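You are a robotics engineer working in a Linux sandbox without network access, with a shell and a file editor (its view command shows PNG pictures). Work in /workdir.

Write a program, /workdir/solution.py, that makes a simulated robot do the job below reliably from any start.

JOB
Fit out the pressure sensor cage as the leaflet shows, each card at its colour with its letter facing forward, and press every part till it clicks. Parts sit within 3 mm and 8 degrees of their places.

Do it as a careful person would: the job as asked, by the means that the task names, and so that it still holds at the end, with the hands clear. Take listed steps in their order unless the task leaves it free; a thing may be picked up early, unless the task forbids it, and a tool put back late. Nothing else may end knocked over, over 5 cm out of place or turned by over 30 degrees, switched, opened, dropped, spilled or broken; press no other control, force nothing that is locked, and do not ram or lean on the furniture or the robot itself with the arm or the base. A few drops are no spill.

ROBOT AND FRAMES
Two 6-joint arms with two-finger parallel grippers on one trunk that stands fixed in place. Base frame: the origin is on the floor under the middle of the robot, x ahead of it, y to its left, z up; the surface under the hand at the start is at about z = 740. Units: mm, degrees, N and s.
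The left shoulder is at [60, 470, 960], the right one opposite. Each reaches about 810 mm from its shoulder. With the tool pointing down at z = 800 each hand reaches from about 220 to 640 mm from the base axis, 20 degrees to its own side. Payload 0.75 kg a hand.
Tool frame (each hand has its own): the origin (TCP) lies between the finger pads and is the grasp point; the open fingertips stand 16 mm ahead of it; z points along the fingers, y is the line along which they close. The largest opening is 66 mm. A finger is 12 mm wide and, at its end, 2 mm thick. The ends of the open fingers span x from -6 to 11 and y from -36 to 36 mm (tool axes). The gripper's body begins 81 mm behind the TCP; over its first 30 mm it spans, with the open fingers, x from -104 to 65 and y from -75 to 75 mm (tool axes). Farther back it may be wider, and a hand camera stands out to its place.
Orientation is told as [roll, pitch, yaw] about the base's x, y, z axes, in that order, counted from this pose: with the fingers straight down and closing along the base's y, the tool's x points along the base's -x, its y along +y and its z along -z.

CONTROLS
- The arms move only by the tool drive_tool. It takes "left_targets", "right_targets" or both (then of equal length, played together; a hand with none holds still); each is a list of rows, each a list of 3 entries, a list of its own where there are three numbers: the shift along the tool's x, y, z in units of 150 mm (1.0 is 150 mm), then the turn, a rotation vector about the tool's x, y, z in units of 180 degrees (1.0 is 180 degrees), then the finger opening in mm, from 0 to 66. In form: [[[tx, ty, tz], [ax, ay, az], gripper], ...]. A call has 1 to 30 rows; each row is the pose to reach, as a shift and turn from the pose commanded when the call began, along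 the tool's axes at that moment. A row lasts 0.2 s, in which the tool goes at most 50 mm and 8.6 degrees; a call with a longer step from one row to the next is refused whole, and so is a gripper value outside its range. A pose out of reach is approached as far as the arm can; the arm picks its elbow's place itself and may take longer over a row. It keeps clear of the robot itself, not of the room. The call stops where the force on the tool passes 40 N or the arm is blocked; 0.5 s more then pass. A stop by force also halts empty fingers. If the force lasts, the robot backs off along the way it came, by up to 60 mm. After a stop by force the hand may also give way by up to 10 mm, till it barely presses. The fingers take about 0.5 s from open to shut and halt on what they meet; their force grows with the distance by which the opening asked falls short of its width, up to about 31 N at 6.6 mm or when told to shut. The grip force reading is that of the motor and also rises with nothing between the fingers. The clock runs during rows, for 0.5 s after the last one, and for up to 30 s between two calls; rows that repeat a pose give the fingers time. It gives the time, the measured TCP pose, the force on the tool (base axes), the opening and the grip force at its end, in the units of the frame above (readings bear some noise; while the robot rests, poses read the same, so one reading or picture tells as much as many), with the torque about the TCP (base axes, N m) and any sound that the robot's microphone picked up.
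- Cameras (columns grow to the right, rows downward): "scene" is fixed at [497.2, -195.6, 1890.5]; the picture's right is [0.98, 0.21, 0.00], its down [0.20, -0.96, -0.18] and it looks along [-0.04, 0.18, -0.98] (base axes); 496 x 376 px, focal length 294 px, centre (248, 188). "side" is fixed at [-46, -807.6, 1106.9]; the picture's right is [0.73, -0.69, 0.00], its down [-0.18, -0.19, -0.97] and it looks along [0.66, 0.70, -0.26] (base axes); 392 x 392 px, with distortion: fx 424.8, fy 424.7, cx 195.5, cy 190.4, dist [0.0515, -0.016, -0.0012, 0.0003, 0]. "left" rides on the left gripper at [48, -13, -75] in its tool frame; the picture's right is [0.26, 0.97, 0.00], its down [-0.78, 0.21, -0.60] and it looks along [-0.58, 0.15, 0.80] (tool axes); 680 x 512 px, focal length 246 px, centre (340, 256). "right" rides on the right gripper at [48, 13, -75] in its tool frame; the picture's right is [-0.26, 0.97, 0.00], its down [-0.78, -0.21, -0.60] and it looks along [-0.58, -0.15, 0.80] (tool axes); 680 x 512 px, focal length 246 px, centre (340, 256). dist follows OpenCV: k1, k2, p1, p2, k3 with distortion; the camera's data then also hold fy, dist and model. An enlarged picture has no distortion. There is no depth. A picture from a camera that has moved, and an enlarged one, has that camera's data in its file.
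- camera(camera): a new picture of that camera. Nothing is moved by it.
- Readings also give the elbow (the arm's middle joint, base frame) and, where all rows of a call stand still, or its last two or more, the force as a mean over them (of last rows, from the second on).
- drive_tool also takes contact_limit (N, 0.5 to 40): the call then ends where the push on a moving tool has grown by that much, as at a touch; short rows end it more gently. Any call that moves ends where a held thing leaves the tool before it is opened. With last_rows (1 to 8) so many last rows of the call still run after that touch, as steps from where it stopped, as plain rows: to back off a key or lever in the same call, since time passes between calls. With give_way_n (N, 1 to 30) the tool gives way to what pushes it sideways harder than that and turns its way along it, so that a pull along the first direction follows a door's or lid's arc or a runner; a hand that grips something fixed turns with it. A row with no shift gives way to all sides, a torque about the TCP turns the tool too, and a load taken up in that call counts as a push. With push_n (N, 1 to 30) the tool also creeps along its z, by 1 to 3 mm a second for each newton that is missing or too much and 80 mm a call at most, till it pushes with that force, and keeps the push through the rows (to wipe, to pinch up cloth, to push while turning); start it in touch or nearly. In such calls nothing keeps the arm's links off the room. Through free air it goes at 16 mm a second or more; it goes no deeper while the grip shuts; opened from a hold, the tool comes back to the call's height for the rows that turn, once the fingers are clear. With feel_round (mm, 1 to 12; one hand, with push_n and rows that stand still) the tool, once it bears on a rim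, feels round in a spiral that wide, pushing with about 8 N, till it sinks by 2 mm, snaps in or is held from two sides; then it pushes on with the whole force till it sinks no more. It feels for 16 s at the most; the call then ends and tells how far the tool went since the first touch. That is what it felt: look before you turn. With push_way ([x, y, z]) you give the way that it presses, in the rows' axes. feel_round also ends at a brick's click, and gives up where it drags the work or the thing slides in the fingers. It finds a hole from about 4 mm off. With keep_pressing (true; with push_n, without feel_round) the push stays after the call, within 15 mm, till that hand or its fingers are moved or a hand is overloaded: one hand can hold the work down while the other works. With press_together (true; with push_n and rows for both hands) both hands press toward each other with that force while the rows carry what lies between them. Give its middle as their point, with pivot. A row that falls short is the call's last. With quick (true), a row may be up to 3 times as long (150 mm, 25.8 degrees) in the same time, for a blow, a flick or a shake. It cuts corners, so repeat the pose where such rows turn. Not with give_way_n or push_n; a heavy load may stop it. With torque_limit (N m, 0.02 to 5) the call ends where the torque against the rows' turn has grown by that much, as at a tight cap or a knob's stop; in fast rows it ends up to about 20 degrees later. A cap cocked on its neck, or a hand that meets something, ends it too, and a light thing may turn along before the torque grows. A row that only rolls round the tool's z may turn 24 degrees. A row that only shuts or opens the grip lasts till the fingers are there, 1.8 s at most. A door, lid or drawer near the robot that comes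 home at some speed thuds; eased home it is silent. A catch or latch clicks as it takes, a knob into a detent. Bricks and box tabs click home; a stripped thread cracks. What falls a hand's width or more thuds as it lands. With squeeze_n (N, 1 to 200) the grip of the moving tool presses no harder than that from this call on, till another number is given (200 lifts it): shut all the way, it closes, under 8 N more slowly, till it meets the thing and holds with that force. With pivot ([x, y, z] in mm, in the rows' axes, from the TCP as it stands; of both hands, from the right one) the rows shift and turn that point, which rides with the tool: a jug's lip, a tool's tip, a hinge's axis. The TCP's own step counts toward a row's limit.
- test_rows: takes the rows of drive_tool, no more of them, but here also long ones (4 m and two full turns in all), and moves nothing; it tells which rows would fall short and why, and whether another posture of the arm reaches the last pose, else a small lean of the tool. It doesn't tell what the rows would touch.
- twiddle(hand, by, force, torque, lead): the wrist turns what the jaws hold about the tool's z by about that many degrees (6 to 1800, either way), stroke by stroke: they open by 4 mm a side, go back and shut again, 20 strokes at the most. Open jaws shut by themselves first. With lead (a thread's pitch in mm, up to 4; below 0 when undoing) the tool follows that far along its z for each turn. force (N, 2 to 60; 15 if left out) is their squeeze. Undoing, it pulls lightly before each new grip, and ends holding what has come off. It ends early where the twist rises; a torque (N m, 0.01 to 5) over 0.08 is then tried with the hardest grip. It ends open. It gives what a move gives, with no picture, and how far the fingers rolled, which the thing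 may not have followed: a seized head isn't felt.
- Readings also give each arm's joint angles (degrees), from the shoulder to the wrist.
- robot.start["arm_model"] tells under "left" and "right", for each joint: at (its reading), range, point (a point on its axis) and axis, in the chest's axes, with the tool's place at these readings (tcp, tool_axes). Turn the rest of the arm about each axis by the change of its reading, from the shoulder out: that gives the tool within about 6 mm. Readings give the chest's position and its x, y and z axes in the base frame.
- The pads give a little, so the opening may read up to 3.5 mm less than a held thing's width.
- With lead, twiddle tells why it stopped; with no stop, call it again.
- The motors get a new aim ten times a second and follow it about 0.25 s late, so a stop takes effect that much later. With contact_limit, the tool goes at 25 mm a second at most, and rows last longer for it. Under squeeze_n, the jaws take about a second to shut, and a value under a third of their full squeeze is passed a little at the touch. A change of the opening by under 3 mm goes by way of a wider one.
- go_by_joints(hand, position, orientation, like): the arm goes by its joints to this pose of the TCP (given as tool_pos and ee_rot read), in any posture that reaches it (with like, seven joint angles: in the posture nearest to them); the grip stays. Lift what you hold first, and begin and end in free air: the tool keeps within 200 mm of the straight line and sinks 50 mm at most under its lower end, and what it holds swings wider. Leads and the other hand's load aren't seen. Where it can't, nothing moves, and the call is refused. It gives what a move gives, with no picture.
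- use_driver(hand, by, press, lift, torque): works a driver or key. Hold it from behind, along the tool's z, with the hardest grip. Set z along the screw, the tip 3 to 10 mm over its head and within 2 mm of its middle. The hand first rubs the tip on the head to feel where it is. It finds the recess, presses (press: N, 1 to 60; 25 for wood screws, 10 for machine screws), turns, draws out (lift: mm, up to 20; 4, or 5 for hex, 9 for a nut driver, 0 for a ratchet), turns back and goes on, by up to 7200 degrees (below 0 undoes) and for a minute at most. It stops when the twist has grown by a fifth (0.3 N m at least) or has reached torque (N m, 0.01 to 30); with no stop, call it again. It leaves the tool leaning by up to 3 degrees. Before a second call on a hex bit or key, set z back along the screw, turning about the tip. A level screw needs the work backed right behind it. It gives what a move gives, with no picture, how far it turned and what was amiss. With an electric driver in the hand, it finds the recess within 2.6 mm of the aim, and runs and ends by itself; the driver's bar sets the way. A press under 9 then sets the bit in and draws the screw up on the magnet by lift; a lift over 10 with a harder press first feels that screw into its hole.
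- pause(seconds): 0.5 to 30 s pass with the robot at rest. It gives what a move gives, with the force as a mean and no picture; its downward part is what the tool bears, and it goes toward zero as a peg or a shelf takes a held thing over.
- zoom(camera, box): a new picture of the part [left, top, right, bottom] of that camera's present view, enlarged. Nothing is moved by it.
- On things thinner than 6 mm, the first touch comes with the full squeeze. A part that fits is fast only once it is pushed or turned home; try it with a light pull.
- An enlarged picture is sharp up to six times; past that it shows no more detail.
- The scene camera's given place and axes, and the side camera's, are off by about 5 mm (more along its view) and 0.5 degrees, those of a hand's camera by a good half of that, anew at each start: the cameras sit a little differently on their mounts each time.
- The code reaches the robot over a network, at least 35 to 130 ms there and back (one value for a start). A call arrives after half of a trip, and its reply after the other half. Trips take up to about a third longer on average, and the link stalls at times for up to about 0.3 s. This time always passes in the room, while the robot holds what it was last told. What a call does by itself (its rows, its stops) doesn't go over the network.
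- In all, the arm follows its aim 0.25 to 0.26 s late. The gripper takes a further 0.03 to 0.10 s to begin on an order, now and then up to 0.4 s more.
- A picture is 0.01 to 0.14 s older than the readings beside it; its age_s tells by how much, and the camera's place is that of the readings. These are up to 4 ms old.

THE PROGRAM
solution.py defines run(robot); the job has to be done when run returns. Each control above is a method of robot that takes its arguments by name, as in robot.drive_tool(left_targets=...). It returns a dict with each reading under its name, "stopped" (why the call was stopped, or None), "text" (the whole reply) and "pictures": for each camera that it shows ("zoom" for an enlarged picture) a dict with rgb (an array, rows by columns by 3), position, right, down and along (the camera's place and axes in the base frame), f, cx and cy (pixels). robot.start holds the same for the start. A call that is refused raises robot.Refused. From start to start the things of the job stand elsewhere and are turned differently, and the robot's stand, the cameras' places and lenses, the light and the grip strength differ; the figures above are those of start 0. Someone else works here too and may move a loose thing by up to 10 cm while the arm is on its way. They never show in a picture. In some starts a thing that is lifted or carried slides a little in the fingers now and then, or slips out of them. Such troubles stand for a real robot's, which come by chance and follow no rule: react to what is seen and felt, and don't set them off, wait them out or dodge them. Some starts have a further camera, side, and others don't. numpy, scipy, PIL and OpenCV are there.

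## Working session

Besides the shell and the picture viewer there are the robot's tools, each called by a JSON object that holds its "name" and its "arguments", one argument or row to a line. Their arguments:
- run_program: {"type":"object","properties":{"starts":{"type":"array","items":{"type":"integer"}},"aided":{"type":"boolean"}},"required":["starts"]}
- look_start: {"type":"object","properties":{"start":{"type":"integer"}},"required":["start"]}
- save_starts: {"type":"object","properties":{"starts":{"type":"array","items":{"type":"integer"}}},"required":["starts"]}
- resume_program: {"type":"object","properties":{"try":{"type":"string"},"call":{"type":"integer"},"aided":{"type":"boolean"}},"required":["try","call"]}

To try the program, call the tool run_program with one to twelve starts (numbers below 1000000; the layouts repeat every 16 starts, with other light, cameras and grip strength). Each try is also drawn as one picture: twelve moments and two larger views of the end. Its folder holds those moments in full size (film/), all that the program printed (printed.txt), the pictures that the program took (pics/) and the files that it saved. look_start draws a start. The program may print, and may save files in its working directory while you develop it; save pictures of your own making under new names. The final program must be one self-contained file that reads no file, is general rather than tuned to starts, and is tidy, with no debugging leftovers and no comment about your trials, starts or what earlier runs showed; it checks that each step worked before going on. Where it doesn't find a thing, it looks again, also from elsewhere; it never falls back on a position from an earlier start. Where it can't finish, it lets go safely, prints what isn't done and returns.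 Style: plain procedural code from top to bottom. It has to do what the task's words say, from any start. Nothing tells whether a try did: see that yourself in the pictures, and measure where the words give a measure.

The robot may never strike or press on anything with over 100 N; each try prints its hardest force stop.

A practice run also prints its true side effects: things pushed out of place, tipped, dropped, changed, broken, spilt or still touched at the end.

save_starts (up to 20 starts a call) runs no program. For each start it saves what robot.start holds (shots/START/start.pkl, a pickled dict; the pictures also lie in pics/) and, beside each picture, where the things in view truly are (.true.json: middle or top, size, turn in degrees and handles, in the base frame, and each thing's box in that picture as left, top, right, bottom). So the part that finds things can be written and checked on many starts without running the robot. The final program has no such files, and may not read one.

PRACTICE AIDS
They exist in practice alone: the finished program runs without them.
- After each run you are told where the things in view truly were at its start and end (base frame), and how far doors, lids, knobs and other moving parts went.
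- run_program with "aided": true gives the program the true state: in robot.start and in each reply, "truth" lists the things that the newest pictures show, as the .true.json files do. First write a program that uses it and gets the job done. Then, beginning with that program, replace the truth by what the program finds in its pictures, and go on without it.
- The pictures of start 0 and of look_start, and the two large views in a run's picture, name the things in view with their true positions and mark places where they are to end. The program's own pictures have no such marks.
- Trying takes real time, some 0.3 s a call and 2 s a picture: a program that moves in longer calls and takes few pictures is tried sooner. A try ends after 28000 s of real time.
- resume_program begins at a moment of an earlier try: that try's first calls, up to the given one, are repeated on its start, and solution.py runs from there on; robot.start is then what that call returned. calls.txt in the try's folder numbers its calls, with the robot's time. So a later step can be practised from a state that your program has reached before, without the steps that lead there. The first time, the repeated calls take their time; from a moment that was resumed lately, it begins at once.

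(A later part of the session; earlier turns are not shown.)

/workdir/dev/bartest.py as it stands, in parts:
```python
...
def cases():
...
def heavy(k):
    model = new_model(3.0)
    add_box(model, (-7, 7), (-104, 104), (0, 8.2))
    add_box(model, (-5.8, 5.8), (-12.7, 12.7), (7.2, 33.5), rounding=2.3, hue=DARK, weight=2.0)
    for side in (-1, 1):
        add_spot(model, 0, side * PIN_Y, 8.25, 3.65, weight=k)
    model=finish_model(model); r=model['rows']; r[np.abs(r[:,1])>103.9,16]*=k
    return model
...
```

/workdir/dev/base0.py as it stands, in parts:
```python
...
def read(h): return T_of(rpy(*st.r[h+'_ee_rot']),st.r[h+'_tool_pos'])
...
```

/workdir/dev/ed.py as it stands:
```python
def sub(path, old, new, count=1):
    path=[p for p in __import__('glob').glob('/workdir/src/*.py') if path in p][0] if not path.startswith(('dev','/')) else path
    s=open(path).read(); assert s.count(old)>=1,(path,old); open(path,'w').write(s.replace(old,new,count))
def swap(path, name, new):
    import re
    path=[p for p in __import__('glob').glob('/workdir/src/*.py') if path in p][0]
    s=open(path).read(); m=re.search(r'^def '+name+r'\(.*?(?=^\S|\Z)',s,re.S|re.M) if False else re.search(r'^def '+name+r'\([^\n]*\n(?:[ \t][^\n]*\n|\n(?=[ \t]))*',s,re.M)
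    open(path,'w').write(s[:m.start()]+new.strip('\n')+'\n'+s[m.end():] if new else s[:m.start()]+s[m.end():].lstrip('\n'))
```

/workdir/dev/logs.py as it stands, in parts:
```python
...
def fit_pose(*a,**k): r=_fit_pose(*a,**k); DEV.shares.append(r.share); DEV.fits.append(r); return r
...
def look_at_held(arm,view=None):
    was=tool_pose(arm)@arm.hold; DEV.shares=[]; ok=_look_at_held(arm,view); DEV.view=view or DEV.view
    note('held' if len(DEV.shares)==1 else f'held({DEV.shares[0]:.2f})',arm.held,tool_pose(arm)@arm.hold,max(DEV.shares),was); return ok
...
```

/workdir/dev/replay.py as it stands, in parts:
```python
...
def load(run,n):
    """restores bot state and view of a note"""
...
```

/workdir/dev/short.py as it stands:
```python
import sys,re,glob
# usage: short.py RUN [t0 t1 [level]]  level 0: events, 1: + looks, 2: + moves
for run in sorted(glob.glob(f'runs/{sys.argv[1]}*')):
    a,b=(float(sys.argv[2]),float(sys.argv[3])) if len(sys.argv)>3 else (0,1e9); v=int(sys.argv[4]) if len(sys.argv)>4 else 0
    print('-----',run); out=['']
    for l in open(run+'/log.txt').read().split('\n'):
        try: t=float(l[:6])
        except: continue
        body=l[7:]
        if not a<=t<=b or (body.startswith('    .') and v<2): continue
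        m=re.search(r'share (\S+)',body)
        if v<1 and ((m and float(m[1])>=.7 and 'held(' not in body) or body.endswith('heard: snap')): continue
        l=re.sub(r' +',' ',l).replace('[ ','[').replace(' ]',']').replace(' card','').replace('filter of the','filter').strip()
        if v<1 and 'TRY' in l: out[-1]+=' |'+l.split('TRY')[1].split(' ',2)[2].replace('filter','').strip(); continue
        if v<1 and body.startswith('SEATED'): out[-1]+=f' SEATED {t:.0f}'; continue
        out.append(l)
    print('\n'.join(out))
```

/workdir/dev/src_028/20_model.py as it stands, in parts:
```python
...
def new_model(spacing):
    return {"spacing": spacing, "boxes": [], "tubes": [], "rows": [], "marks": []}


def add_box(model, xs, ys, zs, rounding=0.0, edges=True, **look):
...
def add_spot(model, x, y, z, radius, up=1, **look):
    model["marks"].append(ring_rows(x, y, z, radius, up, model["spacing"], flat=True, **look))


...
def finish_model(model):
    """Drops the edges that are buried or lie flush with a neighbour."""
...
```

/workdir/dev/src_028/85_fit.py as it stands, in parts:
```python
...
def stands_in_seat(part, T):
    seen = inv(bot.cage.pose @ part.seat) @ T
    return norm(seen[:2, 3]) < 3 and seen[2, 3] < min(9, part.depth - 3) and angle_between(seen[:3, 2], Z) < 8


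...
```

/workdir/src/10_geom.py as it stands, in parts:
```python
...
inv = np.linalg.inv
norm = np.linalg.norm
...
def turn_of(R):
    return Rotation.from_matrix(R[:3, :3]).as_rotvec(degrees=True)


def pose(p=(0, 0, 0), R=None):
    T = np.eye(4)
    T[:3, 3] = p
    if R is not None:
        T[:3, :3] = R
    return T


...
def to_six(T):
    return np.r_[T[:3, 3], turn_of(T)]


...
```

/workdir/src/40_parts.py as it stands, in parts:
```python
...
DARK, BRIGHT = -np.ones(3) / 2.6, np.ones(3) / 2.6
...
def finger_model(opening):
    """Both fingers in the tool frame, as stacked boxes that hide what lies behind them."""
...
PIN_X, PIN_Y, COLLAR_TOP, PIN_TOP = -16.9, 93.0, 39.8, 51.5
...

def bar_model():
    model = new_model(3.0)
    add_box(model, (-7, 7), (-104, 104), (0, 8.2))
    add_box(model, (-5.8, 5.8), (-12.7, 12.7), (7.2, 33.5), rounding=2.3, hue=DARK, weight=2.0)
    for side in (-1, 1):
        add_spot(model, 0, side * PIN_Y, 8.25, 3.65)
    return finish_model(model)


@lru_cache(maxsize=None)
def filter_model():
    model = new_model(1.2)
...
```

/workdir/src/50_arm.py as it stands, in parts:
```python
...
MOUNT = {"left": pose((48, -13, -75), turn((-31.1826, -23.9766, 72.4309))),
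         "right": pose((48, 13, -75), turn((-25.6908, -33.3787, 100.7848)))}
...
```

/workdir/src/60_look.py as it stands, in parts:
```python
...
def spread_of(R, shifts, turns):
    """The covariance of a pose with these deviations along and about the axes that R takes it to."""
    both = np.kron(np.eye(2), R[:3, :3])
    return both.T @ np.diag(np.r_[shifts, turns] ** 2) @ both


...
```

```bash
cd /workdir; cat src/30_vision.py; cat dev/logs.py; cat dev/bartest.py; cat dev/replay.py; cat dev/exp8.py
```

```text
# ---------------------------------------------------------------- fitting models to pictures
# A view is a picture with its lens; poses of things are given in the camera's frame here.


def make_view(picture):
    rgb = cv2.GaussianBlur(picture["rgb"].astype(np.float32), (0, 0), 0.8)
    return {"rgb": rgb, "f": picture["f"], "c": np.array([picture["cx"], picture["cy"]]) - 0.5}


def project(view, points):
    return view["c"] + view["f"] * points[..., :2] / np.maximum(points[..., 2:], 1.0)


def visible_edges(view, model, T, others=()):
    """Edge samples of the model at T that show in the view: points (model frame), pixels, normals, hues, weights."""
    points, out, hue, weight = outline(model, inv(T)[:3, 3])
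    in_camera = apply(T, points)
    pixels = project(view, in_camera)
    normals = unit(project(view, apply(T, points + 0.01 * out)) - pixels)
    height, width = view["rgb"].shape[:2]
    seen = np.all((pixels > 4) & (pixels < (width - 5, height - 5)), 1) & (in_camera[:, 2] > 15)
    for other, place in others:
        back = inv(place)
        nearer = in_camera[seen] - 0.5 * unit(in_camera[seen])
        seen[seen] = ~hidden_by(other, apply(back, nearer), back[:3, 3])
    return points[seen], pixels[seen], normals[seen], hue[seen], weight[seen]


def edge_peaks(view, pixels, normals, hue, reach):
    """Offsets (pixels, along the normals) and strengths (0 to 1) of the edges near each sample."""
    steps = np.arange(-reach - 2, reach + 3, dtype=np.float32)
    profile = 0
    for side in (-1.3, 0, 1.3):
        at = pixels[:, None] + steps[:, None] * normals[:, None] + side * (normals[:, None, ::-1] * (1, -1))
        profile = profile + cv2.remap(view["rgb"], at.astype(np.float32), None, cv2.INTER_LINEAR,
                                      borderMode=cv2.BORDER_REPLICATE) / 3
    outer, inner = profile[:, 2:], profile[:, :-2]
    change = (inner - outer) / (0.5 * (inner + outer) + 25)
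    tinted = norm(hue, axis=1)[:, None] > 0
    strength = np.where(tinted, 1.5 * np.einsum("nlc,nc->nl", change, hue), norm(change, axis=2) / 1.7)
    sharp = norm(inner - outer, axis=2)
    before, middle, after = sharp[:, :-2], sharp[:, 1:-1], sharp[:, 2:]
    peak = (middle >= before) & (middle > after)
    offsets = steps[2:-2] + np.where(peak, 0.5 * (before - after) / np.minimum(before - 2 * middle + after, -1e-6), 0)
    strength = np.maximum(strength[:, 1:-1] - 0.008, 0) * peak
    return offsets, strength / (strength + 0.06)


def pixel_jacobian(view, T, points, normals):
    """How each sample moves along its normal for a small shift and turn in the model's frame."""
    p = apply(T, points)
    along = view["f"] / p[:, 2:] * np.c_[normals, -np.sum(normals * p[:, :2], 1) / p[:, 2]] @ T[:3, :3]
    return np.c_[along, np.radians(np.cross(points, along))]


def fit_pose(view, model, T, prior, spread, reach, others=()):
    """Pulls the model's edges onto the picture's edges, from reach (mm) away at the most.

    The pose is held near the prior by its covariance (spread). Gives the pose, the information matrix
    of the picture alone, the share of edges that were found, and the evidence, which grows with their number.
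    """
    stiffness = inv(spread)
    for stage in (1.0, 0.45, 0.2, 0.0):
        points, pixels, normals, hue, weight = visible_edges(view, model, T, others)
        if len(points) < 6:
            return SimpleNamespace(pose=T, information=np.zeros((6, 6)), share=0.0, evidence=-np.inf)
        scale = view["f"] / np.median(apply(T, points)[:, 2])
        finest = max(0.8, 0.16 * scale)
        width = max(finest, 0.5 * stage * reach * scale)
        offsets, strength = edge_peaks(view, pixels, normals, hue, int(2.5 * width) + 2)
        for shrink in (1.0, 1.0, 0.8, 0.65, 0.5):
            now = np.sum((project(view, apply(T, points)) - pixels) * normals, 1)
            sigma = max(finest, width * shrink)
            gaps = offsets - now[:, None]
            likely = strength * np.exp(-0.5 * (gaps / sigma) ** 2)
            mass = likely.sum(1)
            gap = np.sum(likely * gaps, 1) / (mass + 1e-9)
            trust = weight * mass / (mass + 0.25) / (6 * max(sigma, 0.25 * scale) ** 2)
            J = pixel_jacobian(view, T, points, normals)
            information = J.T @ (trust[:, None] * J)
            pull = J.T @ (trust * gap) - stiffness @ to_six(inv(prior) @ T)
            T = T @ from_six(np.linalg.solve(information + stiffness, pull))
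    share = weight @ np.minimum(likely.max(1) / 0.3, 1) / weight.sum() * min(1, len(points) / 40)
    return SimpleNamespace(pose=T, information=information, share=share, evidence=(share - 0.55) * weight.sum())


def likeliest(fits):
    return max(fits, key=lambda fit: fit.evidence)


def response_maps(view, hues, shrink):
    """Edge strength for each hue and each of 16 directions, on a reduced picture."""
    small = cv2.resize(view["rgb"], None, fx=1 / shrink, fy=1 / shrink, interpolation=cv2.INTER_AREA)
    logs = np.log(small + 25)
    gx, gy = (cv2.Sobel(logs, cv2.CV_32F, *d, scale=0.25) for d in ((1, 0), (0, 1)))
    maps = {}
    for key, hue in enumerate(hues):
        a, b = (1.5 * g @ hue.astype(np.float32) if hue.any() else g.mean(2) for g in (gx, gy))
        size = np.hypot(a, b) + 1e-6
        for k in range(16):
            along = -(a * np.float32(np.cos(k * np.pi / 8)) + b * np.float32(np.sin(k * np.pi / 8))) / size
            along = np.maximum(along, 0) if hue.any() else np.abs(along)
            value = along ** 6 * size / (size + 0.08)
            maps[key, k] = cv2.GaussianBlur(cv2.dilate(value, np.ones((2, 2), np.uint8)), (3, 3), 0.7)
    return maps


def search_pose(view, model, guesses, span, others, grain):
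    """Slides each guess (base frame) on its level by up to span mm, to where it suits the picture; gives the best first."""
    camera, centre = view["pose"], model["bounds"].mean(0)
    scale = view["f"] / max(apply(inv(camera) @ guesses[0], centre)[2], 20)
    shrink = max(1.0, grain * scale)
    reach = int(span * scale / shrink) + 1
    hues = np.unique(np.vstack([PLAIN, model["rows"][:, 13:16]]), axis=0)
    maps = {key: np.pad(m, reach + 1, constant_values=0.1) for key, m in response_maps(view, hues, shrink).items()}
    away = np.hypot(*np.mgrid[-reach:reach + 1, -reach:reach + 1]) / reach
    results = []
    for guess, T in zip(guesses, inv(camera) @ guesses):
        _, pixels, normals, hue, weight = visible_edges(view, model, T, others)
        if len(pixels) < 8:
            continue
        chosen = slice(None, None, len(pixels) // 400 + 1)
        cells = ((pixels[chosen] + 0.5) / shrink).astype(int) + 1
        bins = np.round(np.arctan2(normals[chosen, 1], normals[chosen, 0]) * 8 / np.pi).astype(int) % 16
        keys = np.argmin(norm(hue[chosen, None] - hues, axis=2), 1)
        score = np.zeros(away.shape, np.float32)
        for (u, v), k, key, w in zip(cells, bins, keys, weight[chosen]):
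            score += np.float32(w) * maps[key, k][v:v + 2 * reach + 1, u:u + 2 * reach + 1]
        score *= (1 - 0.1 * away ** 2) / weight[chosen].sum()
        row, column = np.unravel_index(score.argmax(), score.shape)
        middle = apply(T, centre)
        shift = np.array([column - reach, row - reach, 0]) * shrink * middle[2] / view["f"]
        before, after = np.array([middle, middle + shift]) @ camera[:3, :3].T
        results.append((score.max() * weight.sum() ** 0.4, pose(after * before[2] / after[2] - before) @ guess))
    return [T for _, T in sorted(results, key=lambda pair: -pair[0])]


import pickle,time,os,traceback
np.set_printoptions(precision=2,suppress=True,linewidth=200)
def plog(*a): print(f"{bot.reading['time_s']:6.1f}",*a,file=open('log.txt','a'))
DEV=SimpleNamespace(view=None,fit=None,rim=None,n=0,real=time.time())
_ask=ask
def ask(control,**kw):
    r=_ask(control,**kw)
    extra=[l for l in r['text'].split('\n') if l.startswith(('heard','stopped')) or 'out of reach' in l]
    if extra: plog('  !',control,*[e[:110] for e in extra])
    return r
_drive=drive
def drive(arm,aims,free=True,**kw):
    a0,q0=arm.aim,read_joints(arm)
    try: return _drive(arm,aims,free,**kw)
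    finally:
        pickle.dump((arm.name,a0,q0,np.array(aims),arm.aim,read_joints(arm),sensed(arm,'wrist_force'),free,arm.held is not None,__import__('sys')._getframe(1).f_code.co_name),open('joints.pkl','ab'))
        q=read_joints(arm); more=''
        if DEV.rim is not None and arm.held is not None:
            m=miss_of(arm,DEV.rim,arm.hold[:3,3]); r=unit((DEV.rim[:3,3]-arm.shoulder)*(1,1,0))
            more=f'miss {np.array([m@r,m@np.cross(Z,r),m[2],turn_of(tool_pose(arm)@inv(DEV.rim))[2]])}'
        import sys
        f=sys._getframe(1); names=[]
        while f and len(names)<2: names.append(f.f_code.co_name); f=f.f_back
        plog('    .',arm.name[0],'/'.join(names),len(aims),tool_pose(arm)[:3,3].round(1),'F',sensed(arm,'wrist_force'),'w',gap_of(arm),more,*(['sag',(arm.aim-q-arm.slack).round(1)] if free and names[1] in('travel','back_off') else []))
def note(*a):
    try: _note(*a)
    except Exception as e: plog('LOGERR',repr(e))
def _note(kind,thing,T,share,was):
    view=DEV.view; d=np.r_[T[:3,3]-was[:3,3],turn_of(T@inv(was))]
    pickle.dump(dict(kind=kind,name=thing.name,rgb=view['rgb'].astype(np.uint8),f=view['f'],c=view['c'],cam=view['pose'],T=T,was=was,t=bot.reading['time_s'],
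        covers=[(None,P) for m,P in view['covers']],things={t.name:t.pose for t in bot.things}),open(f'note{DEV.n:03d}.pkl','wb'))
    plog(f'#{DEV.n}',kind,thing.name,f'share {share:.2f} moved',d.round(1),'at',T[:3,3].round(1),'up',T[2,2].round(2)); DEV.n+=1
_hand_view=hand_view
def hand_view(*a): DEV.view=_hand_view(*a); return DEV.view
_fit_pose=fit_pose
def fit_pose(*a,**k): r=_fit_pose(*a,**k); DEV.shares.append(r.share); DEV.fits.append(r); return r
DEV.fits=[]
DEV.shares=[]
_look_at=look_at
def look_at(arm,thing,span=12,view=None):
    was=thing.pose; DEV.fits=[]; ok=_look_at(arm,thing,span,view); DEV.view=view or DEV.view; fit=likeliest(DEV.fits)
    note('look' if len(DEV.fits)==1 else f'look({DEV.fits[0].share:.2f})',thing,fit.pose,fit.share,was); return ok
_look_at_held=look_at_held
def look_at_held(arm,view=None):
    was=tool_pose(arm)@arm.hold; DEV.shares=[]; ok=_look_at_held(arm,view); DEV.view=view or DEV.view
    note('held' if len(DEV.shares)==1 else f'held({DEV.shares[0]:.2f})',arm.held,tool_pose(arm)@arm.hold,max(DEV.shares),was); return ok
_recognise=recognise
def recognise(view,thing,spot,span):
    r=_recognise(view,thing,spot,span)
    if __import__('sys')._getframe(1).f_code.co_name=='inspect': note('inspect',thing,r.pose,r.share,r.pose if thing.pose is None else thing.pose)
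    elif r.share>.45: plog('    . find',thing.name,f'{r.share:.2f}',r.pose[:3,3].round(),round(r.pose[2,2],1))
    DEV.fits=[]
    return r
_recognise_fallen=recognise_fallen
def recognise_fallen(view,thing,spot,span):
    r=_recognise_fallen(view,thing,spot,span); DEV.view=view; note('fallen',thing,r.pose,r.share,r.pose if thing.pose is None else thing.pose); DEV.fits=[]; return r
_inspect=inspect
def inspect(thing,spot):
    _inspect(thing,spot); plog('  INSPECTED',thing.name,None if thing.pose is None else (middle_of(thing).round(),thing.pose[2,:3].round(2)))
_find_things=find_things
def find_things(view):
    gone=[t for t in bot.things if t.pose is None]; _find_things(view); DEV.n+=1
    pickle.dump(dict(view={**view,'rgb':view['rgb'].astype(np.uint8),'covers':[(None,P) for m,P in view['covers']]},gone=[t.name for t in gone],things=[(t.name,t.pose,t.seated) for t in bot.things],
        reading={k:v for k,v in bot.reading.items() if k!='pictures'}),open(f'find{DEV.n-1:03d}.pkl','wb'))
    plog(f'#{DEV.n-1} FIND','hand' if view['covers'] else 'scene',*[f'{t.name[:6]}:{None if t.pose is None else middle_of(t).round().astype(int)}' for t in gone])
_add_sight=add_sight
def add_sight(arm,thing,T,information):
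    note('sight',thing,T,DEV.fits[-1].share,thing.pose)
    r=_add_sight(arm,thing,T,information); plog('    . sight',arm.name,thing.name,np.round(r,1)); DEV.misfit=r
    pickle.dump(dict(sights=arm.sights,shoulder=arm.shoulder,links=arm.links,mount=arm.mount,error=arm.error),open(f'sights_{arm.name}.pkl','wb')); return r
_calibrate=calibrate
def calibrate(arm,board): r=_calibrate(arm,board); plog('calib',arm.name,r,len(arm.sights),round(DEV.misfit,1),arm.error[:6]); return r
_plan_step=plan_step
def plan_step(part,goal,barred=None):
    t=time.time(); s=_plan_step(part,goal,barred)
    plog('==',part.name,'None' if s is None else f'{s.arm.name} cost {s.cost:.0f} final {s.final} w {s.width} tilts {angle_between(s.start[:3,2],-Z):.0f} {angle_between(s.end[:3,2],-Z):.0f} to {s.end[:2,3].round()}',f'({time.time()-t:.0f}s, real {time.time()-DEV.real:.0f})'); return s
_enter=enter
def enter(arm,rim,reach):
    DEV.rim=rim; DEV.rub=''; r=_enter(arm,rim,reach); m=miss_of(arm,rim,arm.hold[:3,3]); d=unit((rim[:3,3]-arm.shoulder)*(1,1,0))
    plog('  TRY',arm.held.name[:6],'IN' if r else '--',DEV.rub,np.array([m@d,m@np.cross(Z,d),m[2]]).round(1)); return r
_rub=rub
def rub(*a): DEV.rub='rub'; return _rub(*a)
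_finish_seat=finish_seat
def finish_seat(arm): part=arm.held; DEV.rim=None; _finish_seat(arm); plog('SEATED' if part.seated else 'NOT SEATED',part.name)
_thumb=thumb
def thumb(part,f): n=bot.clicks; _thumb(part,f); plog('THUMB',part.name,f,bot.clicks-n); return True
_lift_out=lift_out
def lift_out(*a): plog('  LIFT OUT'); _lift_out(*a)
_learn_sag=learn_sag
def learn_sag(arm):
    a=arm.aim; _learn_sag(arm)
    if np.abs(a-arm.aim).max()>.05: plog('    . RESYNC',arm.name,(a-arm.aim).round(2))
_Trouble=Trouble
class Trouble(_Trouble):
    def __init__(s,m): DEV.rim=None; plog('TROUBLE',m); super().__init__(m)
exec(open('dev/replay.py').read())
import re
def cases():
    for f in sorted(glob.glob('runs/0[23][0-9]*/log.txt')):
        run=f.split('/')[1]
        if int(run[:3])<26: continue
        L=open(f).read().split('\n'); w=25
        for i,l in enumerate(L):
            m=re.search(r' w ([\d.]+)',l)
            if m and '    .' in l: w=float(m[1])
            m=re.search(r'#(\d+) held\S* lock bar share (\S+)',l)
            if m:
                nxt=[x for x in L[i+1:i+40] if 'TRY' in x or 'held' in x or 'TROUBLE' in x][:1]
                yield run,int(m[1]),float(m[2]),w,('IN' if ' IN ' in nxt[0] else '--') if nxt and 'TRY' in nxt[0] else '  '
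def heavy(k):
    model = new_model(3.0)
    add_box(model, (-7, 7), (-104, 104), (0, 8.2))
    add_box(model, (-5.8, 5.8), (-12.7, 12.7), (7.2, 33.5), rounding=2.3, hue=DARK, weight=2.0)
    for side in (-1, 1):
        add_spot(model, 0, side * PIN_Y, 8.25, 3.65, weight=k)
    model=finish_model(model); r=model['rows']; r[np.abs(r[:,1])>103.9,16]*=k
    return model
if __name__=='__main__':
  M=heavy(5)
  for run,n,share,w,res in cases():
    d=pickle.load(open(f'runs/{run}/note{n:03d}.pkl','rb'))
    view=dict(rgb=d['rgb'].astype(np.float32),f=d['f'],c=d['c'],pose=d['cam'],covers=[(finger_model(round(w)),d['covers'][0][1])])
    tool=d['cam']@d['covers'][0][1]; hold=inv(tool)@d['was']; mount=inv(d['covers'][0][1]); fits=[]
    for x,z in product((-3,0,3),(-6,-3,0,3,6)):
        g=pose((x,0,z))@hold; prior=inv(mount)@g
        fits.append(fit_pose(view,M,prior,prior,spread_of(g,(3,.7,3),(1.5,5,1.5)),4,view['covers']))
    b=max(fits,key=lambda f:f.share); e=to_six(inv(d['T'])@d['cam']@b.pose); e0=to_six(inv(d['cam']@fits[7].pose)@d['cam']@b.pose)
    if norm(e)>.7 or res=='--': print(run,n,res,f'{share:.2f} first {fits[7].share:.2f} best {b.share:.2f}',e.round(1),round(norm(e0),1))
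exec(open('dev/lib.py').read())
def load(run,n):
    """restores bot state and view of a note"""
    run=glob.glob(f'runs/{run}*')[0]; s=int(run.split('start')[1])%16
    set_up(SimpleNamespace(start=pickle.load(open(f'shots/{s}/start.pkl','rb'))))
    d=pickle.load(open(f'{run}/note{n:03d}.pkl','rb'))
    for t in bot.things: t.pose=d['things'].get(t.name)
    b=[t for t in bot.boards]
    truth=json.load(open(f'shots/{s}/pics/000_scene.true.json'))['things']
    for t in truth:
        if t['name']=='parts board': bot.boards[int(t['centre'][1]<0)].pose=flat_pose(*t['centre'][:2],TABLE,t['yaw']+90)
    thing=[t for t in bot.things if t.name==d['name']][0]
    view=dict(rgb=d['rgb'].astype(np.float32),f=d['f'],c=d['c'],pose=d['cam'],covers=[(finger_model(d.get('gap',66)),P) for _,P in d['covers'][:1]])
    return d,thing,view

# experiment: parts are dropped on purpose on the way to their seats, to test the recovery
DROP=SimpleNamespace(rng=None,done=set())
_line_up=line_up
def line_up(arm,spin):
    part=arm.held
    if DROP.rng is None: DROP.rng=np.random.RandomState(int(abs(bot.robot.start['left_tool_pos'][0]*10+bot.robot.start['right_tool_pos'][2]*100))%100000)
    if part.name not in DROP.done:
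        DROP.done.add(part.name)
        if DROP.rng.rand()<.6:
            top=max(corners_of(t)[:,2].max() for t in bot.things if t is bot.cage or t.seated)
            seat=bot.cage.pose@part.seat@spin; goal=pose(Z*(top+16-seat[2,3]))@seat@inv(arm.hold); now=tool_pose(arm)
            f=DROP.rng.uniform(.15,.95); p=now[:3,3]+f*(goal[:3,3]-now[:3,3]); p[2]=max(p[2],goal[2,3])
            travel(arm,within_reach(arm,pose(p,tool_of(arm,(1-f)*joints_for(arm,now)+f*joints_for(arm,goal))[:3,:3])))
            plog('DROP',part.name,round(f,2),(tool_pose(arm)@arm.hold)[:3,3].round())
            set_opening(arm,arm.width+14); DROP.watch=part; set_opening(arm,0,rows=4)
    return _line_up(arm,spin)
_run=run
def run(robot):
    _run(robot)
_advance=advance
def advance(part):
    if part.name=='terminal block' and 'refit' not in DROP.done:
        DROP.done.add('refit'); plog('REFIT BAR'); bot.bar.seated=False; bot.bar.sure=True; persist(_advance,bot.bar)
    return _advance(part)

_scene_view=scene_view
def scene_view():
    r=ask('camera',camera='scene'); tr=r.get('truth')
    tr=tr.get('things',tr) if isinstance(tr,dict) else tr
    try:
        for p in bot.parts:
            if p.pose is None and not p.seated and bot.work is not None:
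                key=p.name.split()[0].replace('filter','line')
                plog('TRUTH',p.name,[(np.round(t['centre']).tolist(),t.get('tilt')) for t in tr if t['name'].startswith(key) and abs(t['centre'][2]-837)>1.5])
    except Exception as e: plog('LOGERR',repr(e),str(tr)[:300])
    return _scene_view()
```

```bash
cd /workdir; cat dev/ed.py; cat dev/lib.py; cat dev/findtest.py; cat dev/plantest.py; cat dev/ev.sh; cat dev/notes.py
```

```text
def sub(path, old, new, count=1):
    path=[p for p in __import__('glob').glob('/workdir/src/*.py') if path in p][0] if not path.startswith(('dev','/')) else path
    s=open(path).read(); assert s.count(old)>=1,(path,old); open(path,'w').write(s.replace(old,new,count))
def swap(path, name, new):
    import re
    path=[p for p in __import__('glob').glob('/workdir/src/*.py') if path in p][0]
    s=open(path).read(); m=re.search(r'^def '+name+r'\(.*?(?=^\S|\Z)',s,re.S|re.M) if False else re.search(r'^def '+name+r'\([^\n]*\n(?:[ \t][^\n]*\n|\n(?=[ \t]))*',s,re.M)
    open(path,'w').write(s[:m.start()]+new.strip('\n')+'\n'+s[m.end():] if new else s[:m.start()]+s[m.end():].lstrip('\n'))
import glob,json,pickle,os,sys,time
_here='/workdir/dev'
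for _f in sorted(glob.glob(_here+'/../src/[0-9]*.py')): exec(compile(open(_f).read(),_f,'exec'))
from PIL import Image
np.set_printoptions(precision=2,suppress=True,linewidth=170)
def loadpic(f):
    d=json.load(open(f[:-4]+'.json')); d={k:(np.array(v) if isinstance(v,list) else v) for k,v in d.items()}
    d['rgb']=np.array(Image.open(f).convert('RGB')); return d
def campose(p):
    R=Rotation.from_matrix(np.stack([p['right'],p['down'],p['along']],1)).as_matrix(); return pose(p['position'],R)
def rpy(r): return Rotation.from_euler('xyz',r,degrees=True).as_matrix()@DOWN
def draw(view,items,others=(),s=1,gamma=.7):
    im=(255*(view['rgb']/255)**gamma).astype(np.uint8)
    im=cv2.resize(im,None,fx=s,fy=s,interpolation=cv2.INTER_CUBIC)
    for k,(m,T) in enumerate(items):
        _,px,n,hue,w=visible_edges(view,m,T,[o for j,o in enumerate(items) if j!=k]+list(others))
        for (u,v),hh in zip((px+.5)*s-.5,hue):
            cv2.circle(im,(int(round(u*16)),int(round(v*16))),14,(255,0,255) if hh.any() else (0,255,0),-1,cv2.LINE_AA,4)
    return im
def sheet(ims,out='dev/m.png',cols=3,scale=1):
    h=max(i.shape[0] for i in ims); w=max(i.shape[1] for i in ims)
    W=Image.new('RGB',(w*min(cols,len(ims)),h*((len(ims)+cols-1)//cols)))
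    for k,i in enumerate(ims): W.paste(Image.fromarray(i),(k%cols*w,k//cols*h))
    W.resize((int(W.width*scale),int(W.height*scale)),Image.LANCZOS).save(out)
def shots(run):
    out=[]
    for tag,r,p,c in pickle.load(open(f'{run}/log.pkl','rb')):
        if 'left_tool_pos' in r: last=r
        if tag=='cam': hand=list(p)[0]
        if p: out.append(dict(file=f"{run}/pics/{r['files'][0]}",hand=hand,kind=list(p)[0],r=last,cmd=c[hand] if hand in c else None,truth=r.get('truth')))
    return out
import sys; sys.path.insert(0,'dev')
from ortho import load
exec(open('dev/lib.py').read())
CANDS=[]
_recognise=recognise
def recognise(view,thing,spot,span):
    r=_recognise(view,thing,spot,span); CANDS.append((thing.name.split()[0],round(float(r.share),2),r.pose[:2,3].round())); return r
def big_view(vs):
    v=vs[0]; f,c=4*v['f'],4*(v['c']+.5)-.5; rgb=cv2.resize(v['raw'],None,fx=4,fy=4,interpolation=cv2.INTER_CUBIC)
    u,w=np.meshgrid(np.arange(1984),np.arange(1504)); rays=np.dstack([(u-c[0])/f,(w-c[1])/f,0*u+1.])*1000
    for t in vs[1:]:
        px=project(t,rays@(inv(t['pose'])@v['pose'])[:3,:3].T).astype(np.float32); m=np.minimum(px,[495,375]-px).min(2)>2
        rgb[m]=cv2.remap(t['raw'],px,None,cv2.INTER_CUBIC)[m]
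    return {**make_view(dict(rgb=rgb,f=f,cx=c[0]+.5,cy=c[1]+.5)),'pose':v['pose'],'covers':[]}
def one(s):
    vs,tr=load(s); view=big_view(vs); t0=time.time(); CANDS.clear()
    st=pickle.load(open(f'shots/{s}/start.pkl','rb')); set_up(SimpleNamespace(start=st)); bot.reading=dict(st)
    for h,k in(('left',1),('right',-1)): bot.reading[h+'_tool_pos']=[220,520*k,980]; bot.reading[h+'_ee_rot']=[0,0,0]
    find_things(view); out=f'{s} {time.time()-t0:.0f}s '; errs=[]
    for t in bot.things:
        key={'cage':'sensor cage','parts':'parts board','filter':'line filter'}.get(t.name.split()[0],t.name.split()[0])
        c=[k for k in CANDS if k[0]==t.name.split()[0]]
        if t.pose is None: out+=f' MISSING {t.name[:8]} '+' '.join(f'{x[1]}{x[2]}' for x in c[:3])+' '; continue
        m=middle_of(t); k=min([k for k in tr if k['name'].startswith(key)],key=lambda k:norm(m-k['centre']))
        if key=='parts board' and norm(m-k['centre'])>300: continue
        errs.append((t,k,m-k['centre'],c))
    off=np.median([e[2] for e in errs],0); out+=f'off {off[:2].round()} ' 
    for t,k,e,c in errs:
        tilt=angle_between(t.pose[:3,2],Z); dy=wrap(yaw_of(t.pose)-k['yaw']-90,360/len(t.turns)) if tilt<45 and len(t.turns)<3 else 0
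        if k['tilt']>45: out+=f'[{t.name[:6]} lies] '
        if norm((e-off)[:2])>7 or abs(e[2])>9 or abs(dy)>5 or abs(tilt-k['tilt'])>15: out+=f'BAD {t.name[:8]} {(e-off*[1,1,0]).round()} dyaw {dy:.0f} tilt {tilt:.0f}/{k["tilt"]} '
    return out
if __name__=='__main__':
    from multiprocessing import Pool
    print('\n'.join(Pool(2).map(one,[int(a) for a in sys.argv[1:]] or range(16))))
exec(open('dev/lib.py').read())
def setup(s):
    st=pickle.load(open(f'shots/{s}/start.pkl','rb')); set_up(SimpleNamespace(start=st))
    tr=json.load(open(f'shots/{s}/pics/000_scene.true.json'))['things']
    def P(t): return flat_pose(*t['centre'][:2],t['foot_top_z'][0],t['yaw']+90)
    for a in bot.arms: a.error[1]=.5
    for t in tr:
        if t['name']=='parts board': bot.boards[int(t['centre'][1]<0)].pose=P(t)
        elif t['name']=='sensor cage': bot.work=flat_pose(335,np.clip(.7*t['centre'][1],-45,45),740); bot.cage.pose=bot.work
        else:
            key=t['name'].split()[0].replace('line','filter'); p=[p for p in bot.parts if p.name.startswith(key) and p.pose is None][0]; p.pose=P(t)
            if t['tilt']>45: p.pose=flat_pose(*t['centre'][:2],t['foot_top_z'][0],t['yaw'])@p.rests[1]; p.pose[:2,3]+=(np.array(t['centre'])-middle_of(p))[:2]
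def one(s):
    setup(s); out=f'L{s}:'
    for p in bot.parts:
        if p.pose is not None and in_the_way(p,p.pose): out+=f' (aside {p.name[:3]})'; st=plan_step(p,bot.work@p.seat,in_the_way); p.pose=p.pose if st is None else st.end@inv(st.hold); out+=' NONE'*(st is None)
    for p in bot.parts:
        if p.pose is None: continue
        out+=f' {p.name[:3]}'
        for k in range(4):
            t=time.time(); st=plan_step(p,bot.cage.pose@p.seat)
            if st is None: out+=f' NONE{p.pose[:3,3].round()}'; break
            if st.cost>15: out+=f"[{st.arm.name[0]}{st.cost:.0f} t{angle_between(st.start[:3,2],-Z):.0f}/{angle_between(st.end[:3,2],-Z):.0f}"+(f' {time.time()-t:.0f}s'*(time.time()-t>8))+']'
            p.pose=st.end@inv(st.hold)
            if st.final: break
        p.pose=bot.cage.pose@p.seat; p.seated=True
    return out
if __name__=='__main__':
    from multiprocessing import Pool
    setup(0); print([a.stop for a in bot.arms])
    [print(x,flush=True) for x in Pool(2).imap(one,[int(a) for a in sys.argv[1:]] or range(16))]
#!/bin/bash
# usage: ev.sh RUN [t0 t1]  compact event list
cd /workdir
python dev/short.py "$@" | sed -E 's/ \([0-9]+s, real [0-9]+\)//; s/ cost ([0-9]+) final (T|F)[a-z]+/ c\1\2/; s/(\|[a-z]* ?(IN|--)( rub)?) \[[^]]*\]/\1/g; s/\|[a-z]+ (IN|--)/|\1/g; s/moved \[[^]]*\] //; s/  +/ /g' | cut -c1-200
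import sys; sys.path.insert(0,'dev')
from lib import *
MODELS={p.name:p.model for p in new_parts()}; MODELS['cage']=cage_model()
def show(run,nums,cols=3,scale=1.,out='dev/m.png'):
    ims=[]
    for n in nums:
        d=pickle.load(open(f'{run}/note{n:03d}.pkl','rb')); v=dict(rgb=d['rgb'].astype(np.float32),f=d['f'],c=d['c'])
        m=MODELS.get(d['name']) or board_model(np.sign(d['T'][1,3]))
        im=draw(v,[(m,inv(d['cam'])@d['T'])]); cv2.putText(im,f"{n} {d['kind']} {d['name']}",(5,20),0,.6,(255,255,0),2); ims.append(cv2.resize(im,(680,512)))
    sheet(ims,out,cols,scale)
if __name__=='__main__': show(glob.glob(f'runs/{sys.argv[1]}*')[0],[int(a) for a in sys.argv[4:]],int(sys.argv[2]),float(sys.argv[3]))
```

```bash
cd /workdir; cp -r src dev/src_032; export OMP_NUM_THREADS=1
python - <<'E'
exec(open('dev/ed.py').read())
swap('40_','bar_model','''
def bar_model():
    model = new_model(3.0)
    add_box(model, (-7, 7), (-104, 104), (0, 8.2))
    add_box(model, (-5.8, 5.8), (-12.7, 12.7), (7.2, 33.5), rounding=2.3, hue=DARK, weight=2.0)
    for side in (-1, 1):
        add_spot(model, 0, side * PIN_Y, 8.25, 3.65)
    rows = finish_model(model)["rows"]
    rows[(np.abs(rows[:, 1]) > 103.9) | (norm(rows[:, 9:12], axis=1) < 0.5), 16] = 5  # the ends and the holes tell most
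    return model
''')
sub('85_','min(9, part.depth - 3)','min(9, part.depth / 2)')
E
cat > dev/bartest2.py <<'E'
__name__='x'; exec(open('dev/bartest.py').read())
M=bar_model(); print(np.abs(M['rows'][:,16]-heavy(5)['rows'][:,16]).max())
def one(c):
    run,n,share,w,res=c
    d=pickle.load(open(f'runs/{run}/note{n:03d}.pkl','rb'))
    view=dict(rgb=d['rgb'].astype(np.float32),f=d['f'],c=d['c'],pose=d['cam'],covers=[(finger_model(round(w)),d['covers'][0][1])])
    tool=d['cam']@d['covers'][0][1]; hold=inv(tool)@d['was']; mount=inv(d['covers'][0][1]); fits=[]
    for x,z in product((-3,0,3),(-6,-3,0,3,6)):
        g=pose((x,0,z))@hold; prior=inv(mount)@g
        fits.append(fit_pose(view,M,prior,prior,spread_of(g,(3,.7,3),(1.5,5,1.5)),4,view['covers']))
    b=max(fits,key=lambda f:f.share)
    arm=SimpleNamespace(held=SimpleNamespace(model=M),hold=hold,mount=mount); ok=look_at_held(arm,view)
    e=to_six(inv(mount@b.pose)@arm.hold)
    return f'{run} {n} {res} old {share:.2f} first {fits[7].share:.2f} best {b.share:.2f} {e.round(1)}',norm(e),b.share
from multiprocessing import Pool
R=Pool(2).map(one,list(cases())); print(len(R),np.percentile([r[2] for r in R],[0,5,25,50]))
for r in R:
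    if r[1]>.6 or r[2]<.82: print(r[0])
E
time python dev/bartest2.py
```

```text
0.0Traceback (most recent call last):
  File "/workdir/dev/bartest2.py", line 16, in <module>
    R=Pool(2).map(one,list(cases())); print(len(R),np.percentile([r[2] for r in R],[0,5,25,50]))
    return self._map_async(func, iterable, mapstar, chunksize).get()
           ~~~~~~~~~~~~~~~~~~~~~~~~~~~~~~~~~~~~~~~~~~~~~~~~~~~~~~~^^
    raise self._value
    put(task)
    ~~~^^^^^^
    self._send_bytes(_ForkingPickler.dumps(obj))
                     ~~~~~~~~~~~~~~~~~~~~~^^^^^
    cls(buf, protocol).dump(obj)
    ~~~~~~~~~~~~~~~~~~~~~~~^^^^^
_pickle.PicklingError: Can't pickle <function one at 0x7f88338937e0>: import of module 'x' failed

real	0m0.750s
user	0m0.504s
sys	0m0.138s
```

```bash
cd /workdir; export OMP_NUM_THREADS=1
sed -i "1s/.*/__name__='x'; exec(open('dev\/bartest.py').read()); __name__='__main__'/" dev/bartest2.py; time python dev/bartest2.py
```

```text
0.0
110 [0.36 0.72 0.92 0.94]
026_start48 75 -- old 0.91 first 0.91 best 0.94 [ 0.   0.5 -0.3 -0.5  0.2 -0.1]
028_start56 103    old 0.89 first 0.88 best 0.92 [ 0.1 -0.5 -0.   0.3 -0.   0. ]
028_start59 71    old 0.82 first 0.69 best 0.96 [  1.8   1.7   0.5  -1.3 -13.   -0.1]
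028_start59 168    old 0.84 first 0.67 best 0.90 [ 0.2 -0.2  0.1  0.2 -3.2  0.1]
032_start81 90    old 0.90 first 0.91 best 0.92 [ 0.   0.6 -0.3 -0.5  0.2 -0.1]
032_start84 56    old 0.89 first 0.91 best 0.93 [-0.  -0.6  0.3  0.6 -0.3  0.1]
032_start85 50    old 0.46 first 0.28 best 0.36 [-0.5  1.4  8.8 -1.7 -0.2  0. ]
032_start85 57    old 0.83 first 0.72 best 0.73 [-0.  -0.1  0.   0.1  0.   0. ]
032_start85 59 IN old 0.80 first 0.72 best 0.83 [ 0.8 -1.9 -4.4 -1.6  2.3 -0.4]
032_start85 61    old 0.78 first 0.70 best 0.71 [-0.   0.1 -0.  -0.   0.  -0. ]
032_start85 65    old 0.77 first 0.65 best 0.66 [ 0.  -0.1 -0.   0.1  0.1  0. ]
032_start85 67    old 0.77 first 0.60 best 0.60 [-0. -0.  0. -0.  0. -0.]
032_start85 71    old 0.80 first 0.70 best 0.70 [ 0.  0.  0.  0. -0.  0.]
032_start85 73 IN old 0.81 first 0.73 best 0.80 [-0.  -0.2  0.1  0.1 -0.2  0. ]
032_start85 75    old 0.76 first 0.68 best 0.69 [ 0.2  0.  -0.9 -0.6  0.6 -0.2]
032_start86 50    old 0.93 first 0.93 best 0.95 [ 0.   0.6 -0.  -0.4  0.1 -0.1]
032_start95 56    old 0.86 first 0.87 best 0.87 [ 0.   0.7  0.1  0.   0.3 -0. ]
real	0m22.861s
user	0m40.723s
sys	0m0.154s
```

```bash
cd /workdir; export OMP_NUM_THREADS=1; dev/ev.sh 032_start85 330 560 | head -70; python dev/notes.py 032_start85 3 0.75 48 50 57 59 65 73
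```

```text
----- runs/032_start85
 |IN rub SEATED 338
346.2 INSPECTED lock bar (array([732., -403., 760.]), array([-0.03, 0.05, 1.]))
346.2 == lock bar right c62F w 11.6 tilts 37 40 to [344. -298.]
368.1 #50 held(0.26) lock bar share 0.46 at [351.4 -297.4 771.] up 1.0
379.9 INSPECTED lock bar (array([347., -303., 758.]), array([0.01, -0. , 1.]))
379.9 == lock bar right c6T w 25.4 tilts 10 10 to [319. -30.]
392.5 ! drive_tool heard: thud stopped in row 17 (right hand): the held thing left the tool; the commanded pose is now the measured one
396.5 TROUBLE the lock bar slipped
402.1 #54 FIND scene lock b:[339 -241 757]
407.7 INSPECTED lock bar (array([339., -241., 757.]), array([-0. , -0.01, 1.]))
407.7 == lock bar right c7T w 25.4 tilts 10 10 to [319. -30.]
430.7 #59 held(0.80) lock bar share 0.80 at [322.1 -30. 804.6] up 1.0 |IN rub
442.8 #61 held(0.77) lock bar share 0.78 at [319.3 -29.6 787.9] up 1.0
447.9 NOT SEATED lock bar
447.9 == lock bar right c9T w 25.4 tilts 12 11 to [317. -28.]
462.7 #65 held(0.65) lock bar share 0.77 at [317.3 -29. 843.6] up 0.96
462.7 TROUBLE the lock bar has to be taken anew
462.7 #67 held(0.73) lock bar share 0.77 at [317.2 -28.9 843.5] up 0.96
483.8 INSPECTED lock bar (array([331., -301., 758.]), array([0., -0., 1.]))
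483.8 == lock bar right c6T w 25.4 tilts 10 11 to [316. -28.]
506.4 #71 held(0.79) lock bar share 0.80 at [320.8 -32.6 837.9] up 1.0 |IN
515.5 #75 held(0.75) lock bar share 0.76 at [320.3 -30.5 787.9] up 1.0
534.3 THUMB lock bar 22 0
535.4 #79 look(0.36) lock bar share 0.56 at [315.5 -41.5 788.5] up 1.0
536.6 #80 look(0.37) lock bar share 0.53 at [314.1 -42. 788.8] up 1.0
536.6 TROUBLE the lock bar is not where it was
538.0 #81 look(0.39) lock bar share 0.54 at [314.5 -44.6 790.2] up 0.99
538.0 TROUBLE the lock bar is not where it was
538.0 NOT SEATED lock bar
545.1 INSPECTED lock bar (array([295., -40., 803.]), array([0.07, -0. , 1.]))
545.1 == lock bar right c7T w 25.4 tilts 6 11 to [315. -31.]
```

View /workdir/dev/m.png

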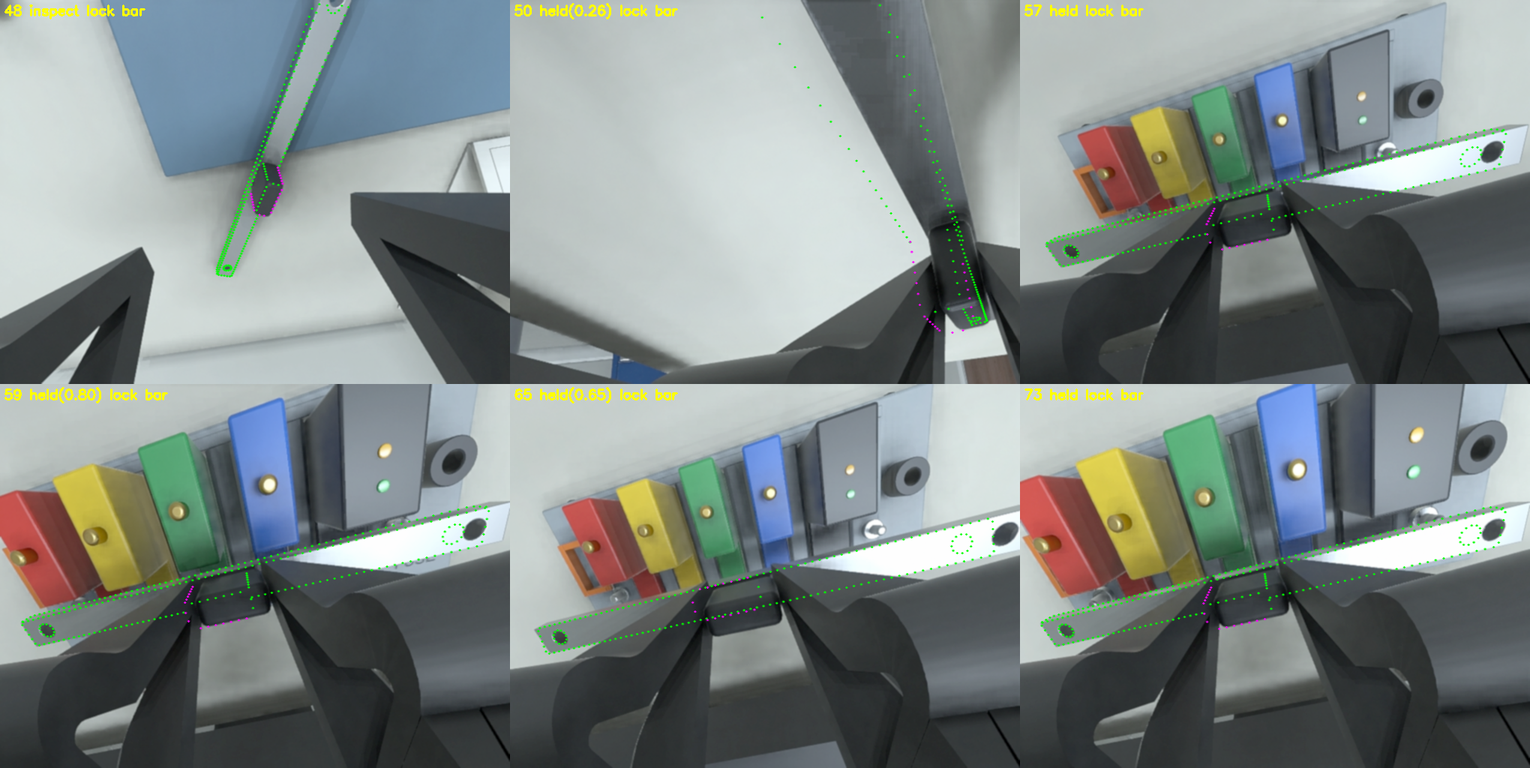

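```bash
cd /workdir; export OMP_NUM_THREADS=1; ls runs/032_start85/pics | head -5; ls shots | head -30; cat > dev/t1.py <<'E'
exec(open('dev/lib.py').read())
for f in sorted(glob.glob('runs/0[23][0-9]*/sights_*.pkl')):
    h='left' if 'left' in f else 'right'
    m=pickle.load(open(f,'rb'))['mount']; print(f.split('/')[1],h,(m[:3,3]-MOUNT[h][:3,3]).round(1),turn_of(m@inv(MOUNT[h])).round(2))
E
python dev/t1.py | awk '{printf "%s%s", $0, (NR%2?"   ":"\n")}'
```

```text
000_left.json
000_left.png
000_right.json
000_right.png
000_scene.json
0
1
10
11
12
13
14
15
2
3
4
5
6
7
8
9
026_start48 left [-2.6  1.2  1.3] [-0.07  0.05  0.05]   026_start48 right [-1.1  2.3  0.6] [-0.02 -0.    0.02]
026_start50 left [-1.2  1.3  3.2] [ 0.    0.03 -0.06]   026_start50 right [ 0.2 -1.6 -5.4] [ 0.06 -0.01 -0.08]
026_start51 left [ 3.8  1.  -0.5] [-0.07  0.02  0.05]   026_start51 right [ 2.5  3.6 -5.4] [-0.03 -0.02  0.08]
026_start54 left [-1.6 -0.9  1.1] [ 0.    0.05 -0.02]   026_start54 right [ 0.   0.4 -1. ] [ 0.01 -0.    0.03]
027_start49 left [ 1.2 -2.  -3.2] [-0.01 -0.01  0.  ]   027_start49 right [-1.7  1.1  1.2] [-0.07  0.03  0.07]
027_start52 left [-2.3  2.4  1.9] [-0.04  0.02  0.02]   027_start52 right [-0.1  0.2 -1.2] [-0.02  0.01  0.05]
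027_start53 left [-0.1 -0.1  0.6] [ 0.04  0.02 -0.07]   027_start53 right [-0.4 -1.6 -1.4] [-0.    0.01  0.06]
027_start55 left [-1.2  2.2  1.8] [-0.05 -0.01  0.04]   027_start55 right [ 4.6  0.7 -2.9] [ 0.04 -0.01 -0.02]
027_start67 left [1.5 3.1 3.5] [-0.08 -0.01  0.05]   027_start67 right [ 0.3  0.1 -0.6] [0.   0.01 0.03]
027_start70 left [ 1.9  2.  -0.7] [ 0.04 -0.01 -0.1 ]   027_start70 right [-0.4  0.5  6.8] [ 0.05 -0.   -0.04]
028_start56 left [-2.7  0.5  0.8] [-0.01  0.03  0.01]   028_start56 right [ 1.8  0.5 -1.3] [ 0.04  0.   -0.03]
028_start58 left [4.  1.1 0.1] [ 0.06  0.01 -0.09]   028_start58 right [-1.   1.5  2.4] [-0.01  0.03  0.03]
028_start59 left [-5.3  1.   3.3] [-0.    0.01  0.  ]   028_start59 right [ 4.1 -2.9  2. ] [ 0.06  0.   -0.16]
028_start60 left [-1.  -2.7  0.5] [ 0.05  0.   -0.09]   028_start60 right [ 1.7 -1.9  0.8] [ 0.07  0.03 -0.05]
030_start72 left [-0.4  1.6 -0.7] [-0. -0. -0.]   030_start72 right [-0.4 -0.9 -1. ] [-0.02  0.02  0.08]
030_start73 left [ 3.1 -0.1 -4.3] [-0.08  0.01  0.01]   030_start73 right [-0.6  2.4  1. ] [ 0.08 -0.   -0.07]
030_start74 left [ 2.   1.3 -3.4] [-0.08  0.03  0.04]   030_start74 right [-0.6 -0.7  5.6] [ 0.02  0.03 -0.04]
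030_start75 left [-1.5  0.9  2.2] [-0.03 -0.04  0.01]   030_start75 right [ 0.8 -1.2 -1.6] [ 0.07 -0.01 -0.03]
030_start76 left [-0.5  1.5  4.4] [-0.04 -0.01  0.01]   030_start76 right [ 0.4  2.1 -0.6] [-0.08  0.02  0.09]
030_start77 left [-0.4 -1.9  0.8] [ 0.    0.02 -0.03]   030_start77 right [ 2.7 -0.4 -3.1] [ 0.03  0.02 -0.01]
030_start78 left [ 2.9  1.8 -1.1] [-0.05  0.04  0.01]   030_start78 right [-2.5 -0.   2.1] [-0.02  0.03 -0.05]
030_start79 left [ 3.8 -0.  -4.4] [ 0.01 -0.03 -0.04]   030_start79 right [-2.1 -1.1 -1.3] [ 0.03 -0.02  0.02]
031_start89 left [-0.5  0.5 -2.5] [ 0.06 -0.01 -0.08]   031_start89 right [-1.4 -0.3 -2.2] [ 0.09 -0.01 -0.06]
031_start90 left [-2.9  0.4 -0. ] [ 0.03  0.01 -0.04]   031_start90 right [-0.4  1.  -1.2] [ 0.04 -0.02 -0.06]
032_start80 left [3.6 2.9 1. ] [ 0.02 -0.   -0.07]   032_start80 right [ 1.9  1.  -1.6] [-0.02 -0.    0.04]
032_start81 left [-2.2  0.4 -1.4] [ 0.05 -0.   -0.11]   032_start81 right [ 2.6  0.1 -1.1] [ 0.08  0.02 -0.05]
032_start82 left [ 0.9 -1.9  0.5] [-0.02  0.02 -0.  ]   032_start82 right [ 1.7 -3.5 -2.5] [-0.01 -0.01  0.05]
032_start83 left [1.7 3.2 3.3] [-0.01 -0.02 -0.02]   032_start83 right [ 3.1  3.1 -3.1] [ 0.03 -0.01  0.  ]
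032_start84 left [-0.9 -1.7 -0.7] [ 0.02  0.01 -0.02]   032_start84 right [ 3.7 -2.3 -2.7] [-0.01  0.04  0.05]
032_start85 left [-3.   0.7  4.6] [-0.01  0.04 -0.  ]   032_start85 right [0. 0. 0.] [-0.  0.  0.]
032_start86 left [ 2.8  0.2 -0.3] [-0.04  0.01  0.03]   032_start86 right [ 2.7  0.9 -1.2] [-0.08 -0.01  0.13]
032_start87 left [2.6 0.6 2.3] [-0.07 -0.05  0.03]   032_start87 right [-0.5  0.7 -1.7] [ 0.01 -0.01  0.03]
032_start92 left [-2.4 -3.6 -1. ] [-0.04 -0.01  0.05]   032_start92 right [ 0.1  2.4 -2.2] [ 0.02 -0.03 -0.03]
032_start95 left [ 4.2 -1.8 -2. ] [ 0.   -0.   -0.02]   032_start95 right [ 2.8 -0.1 -1.4] [-0.03 -0.01  0.05]
```

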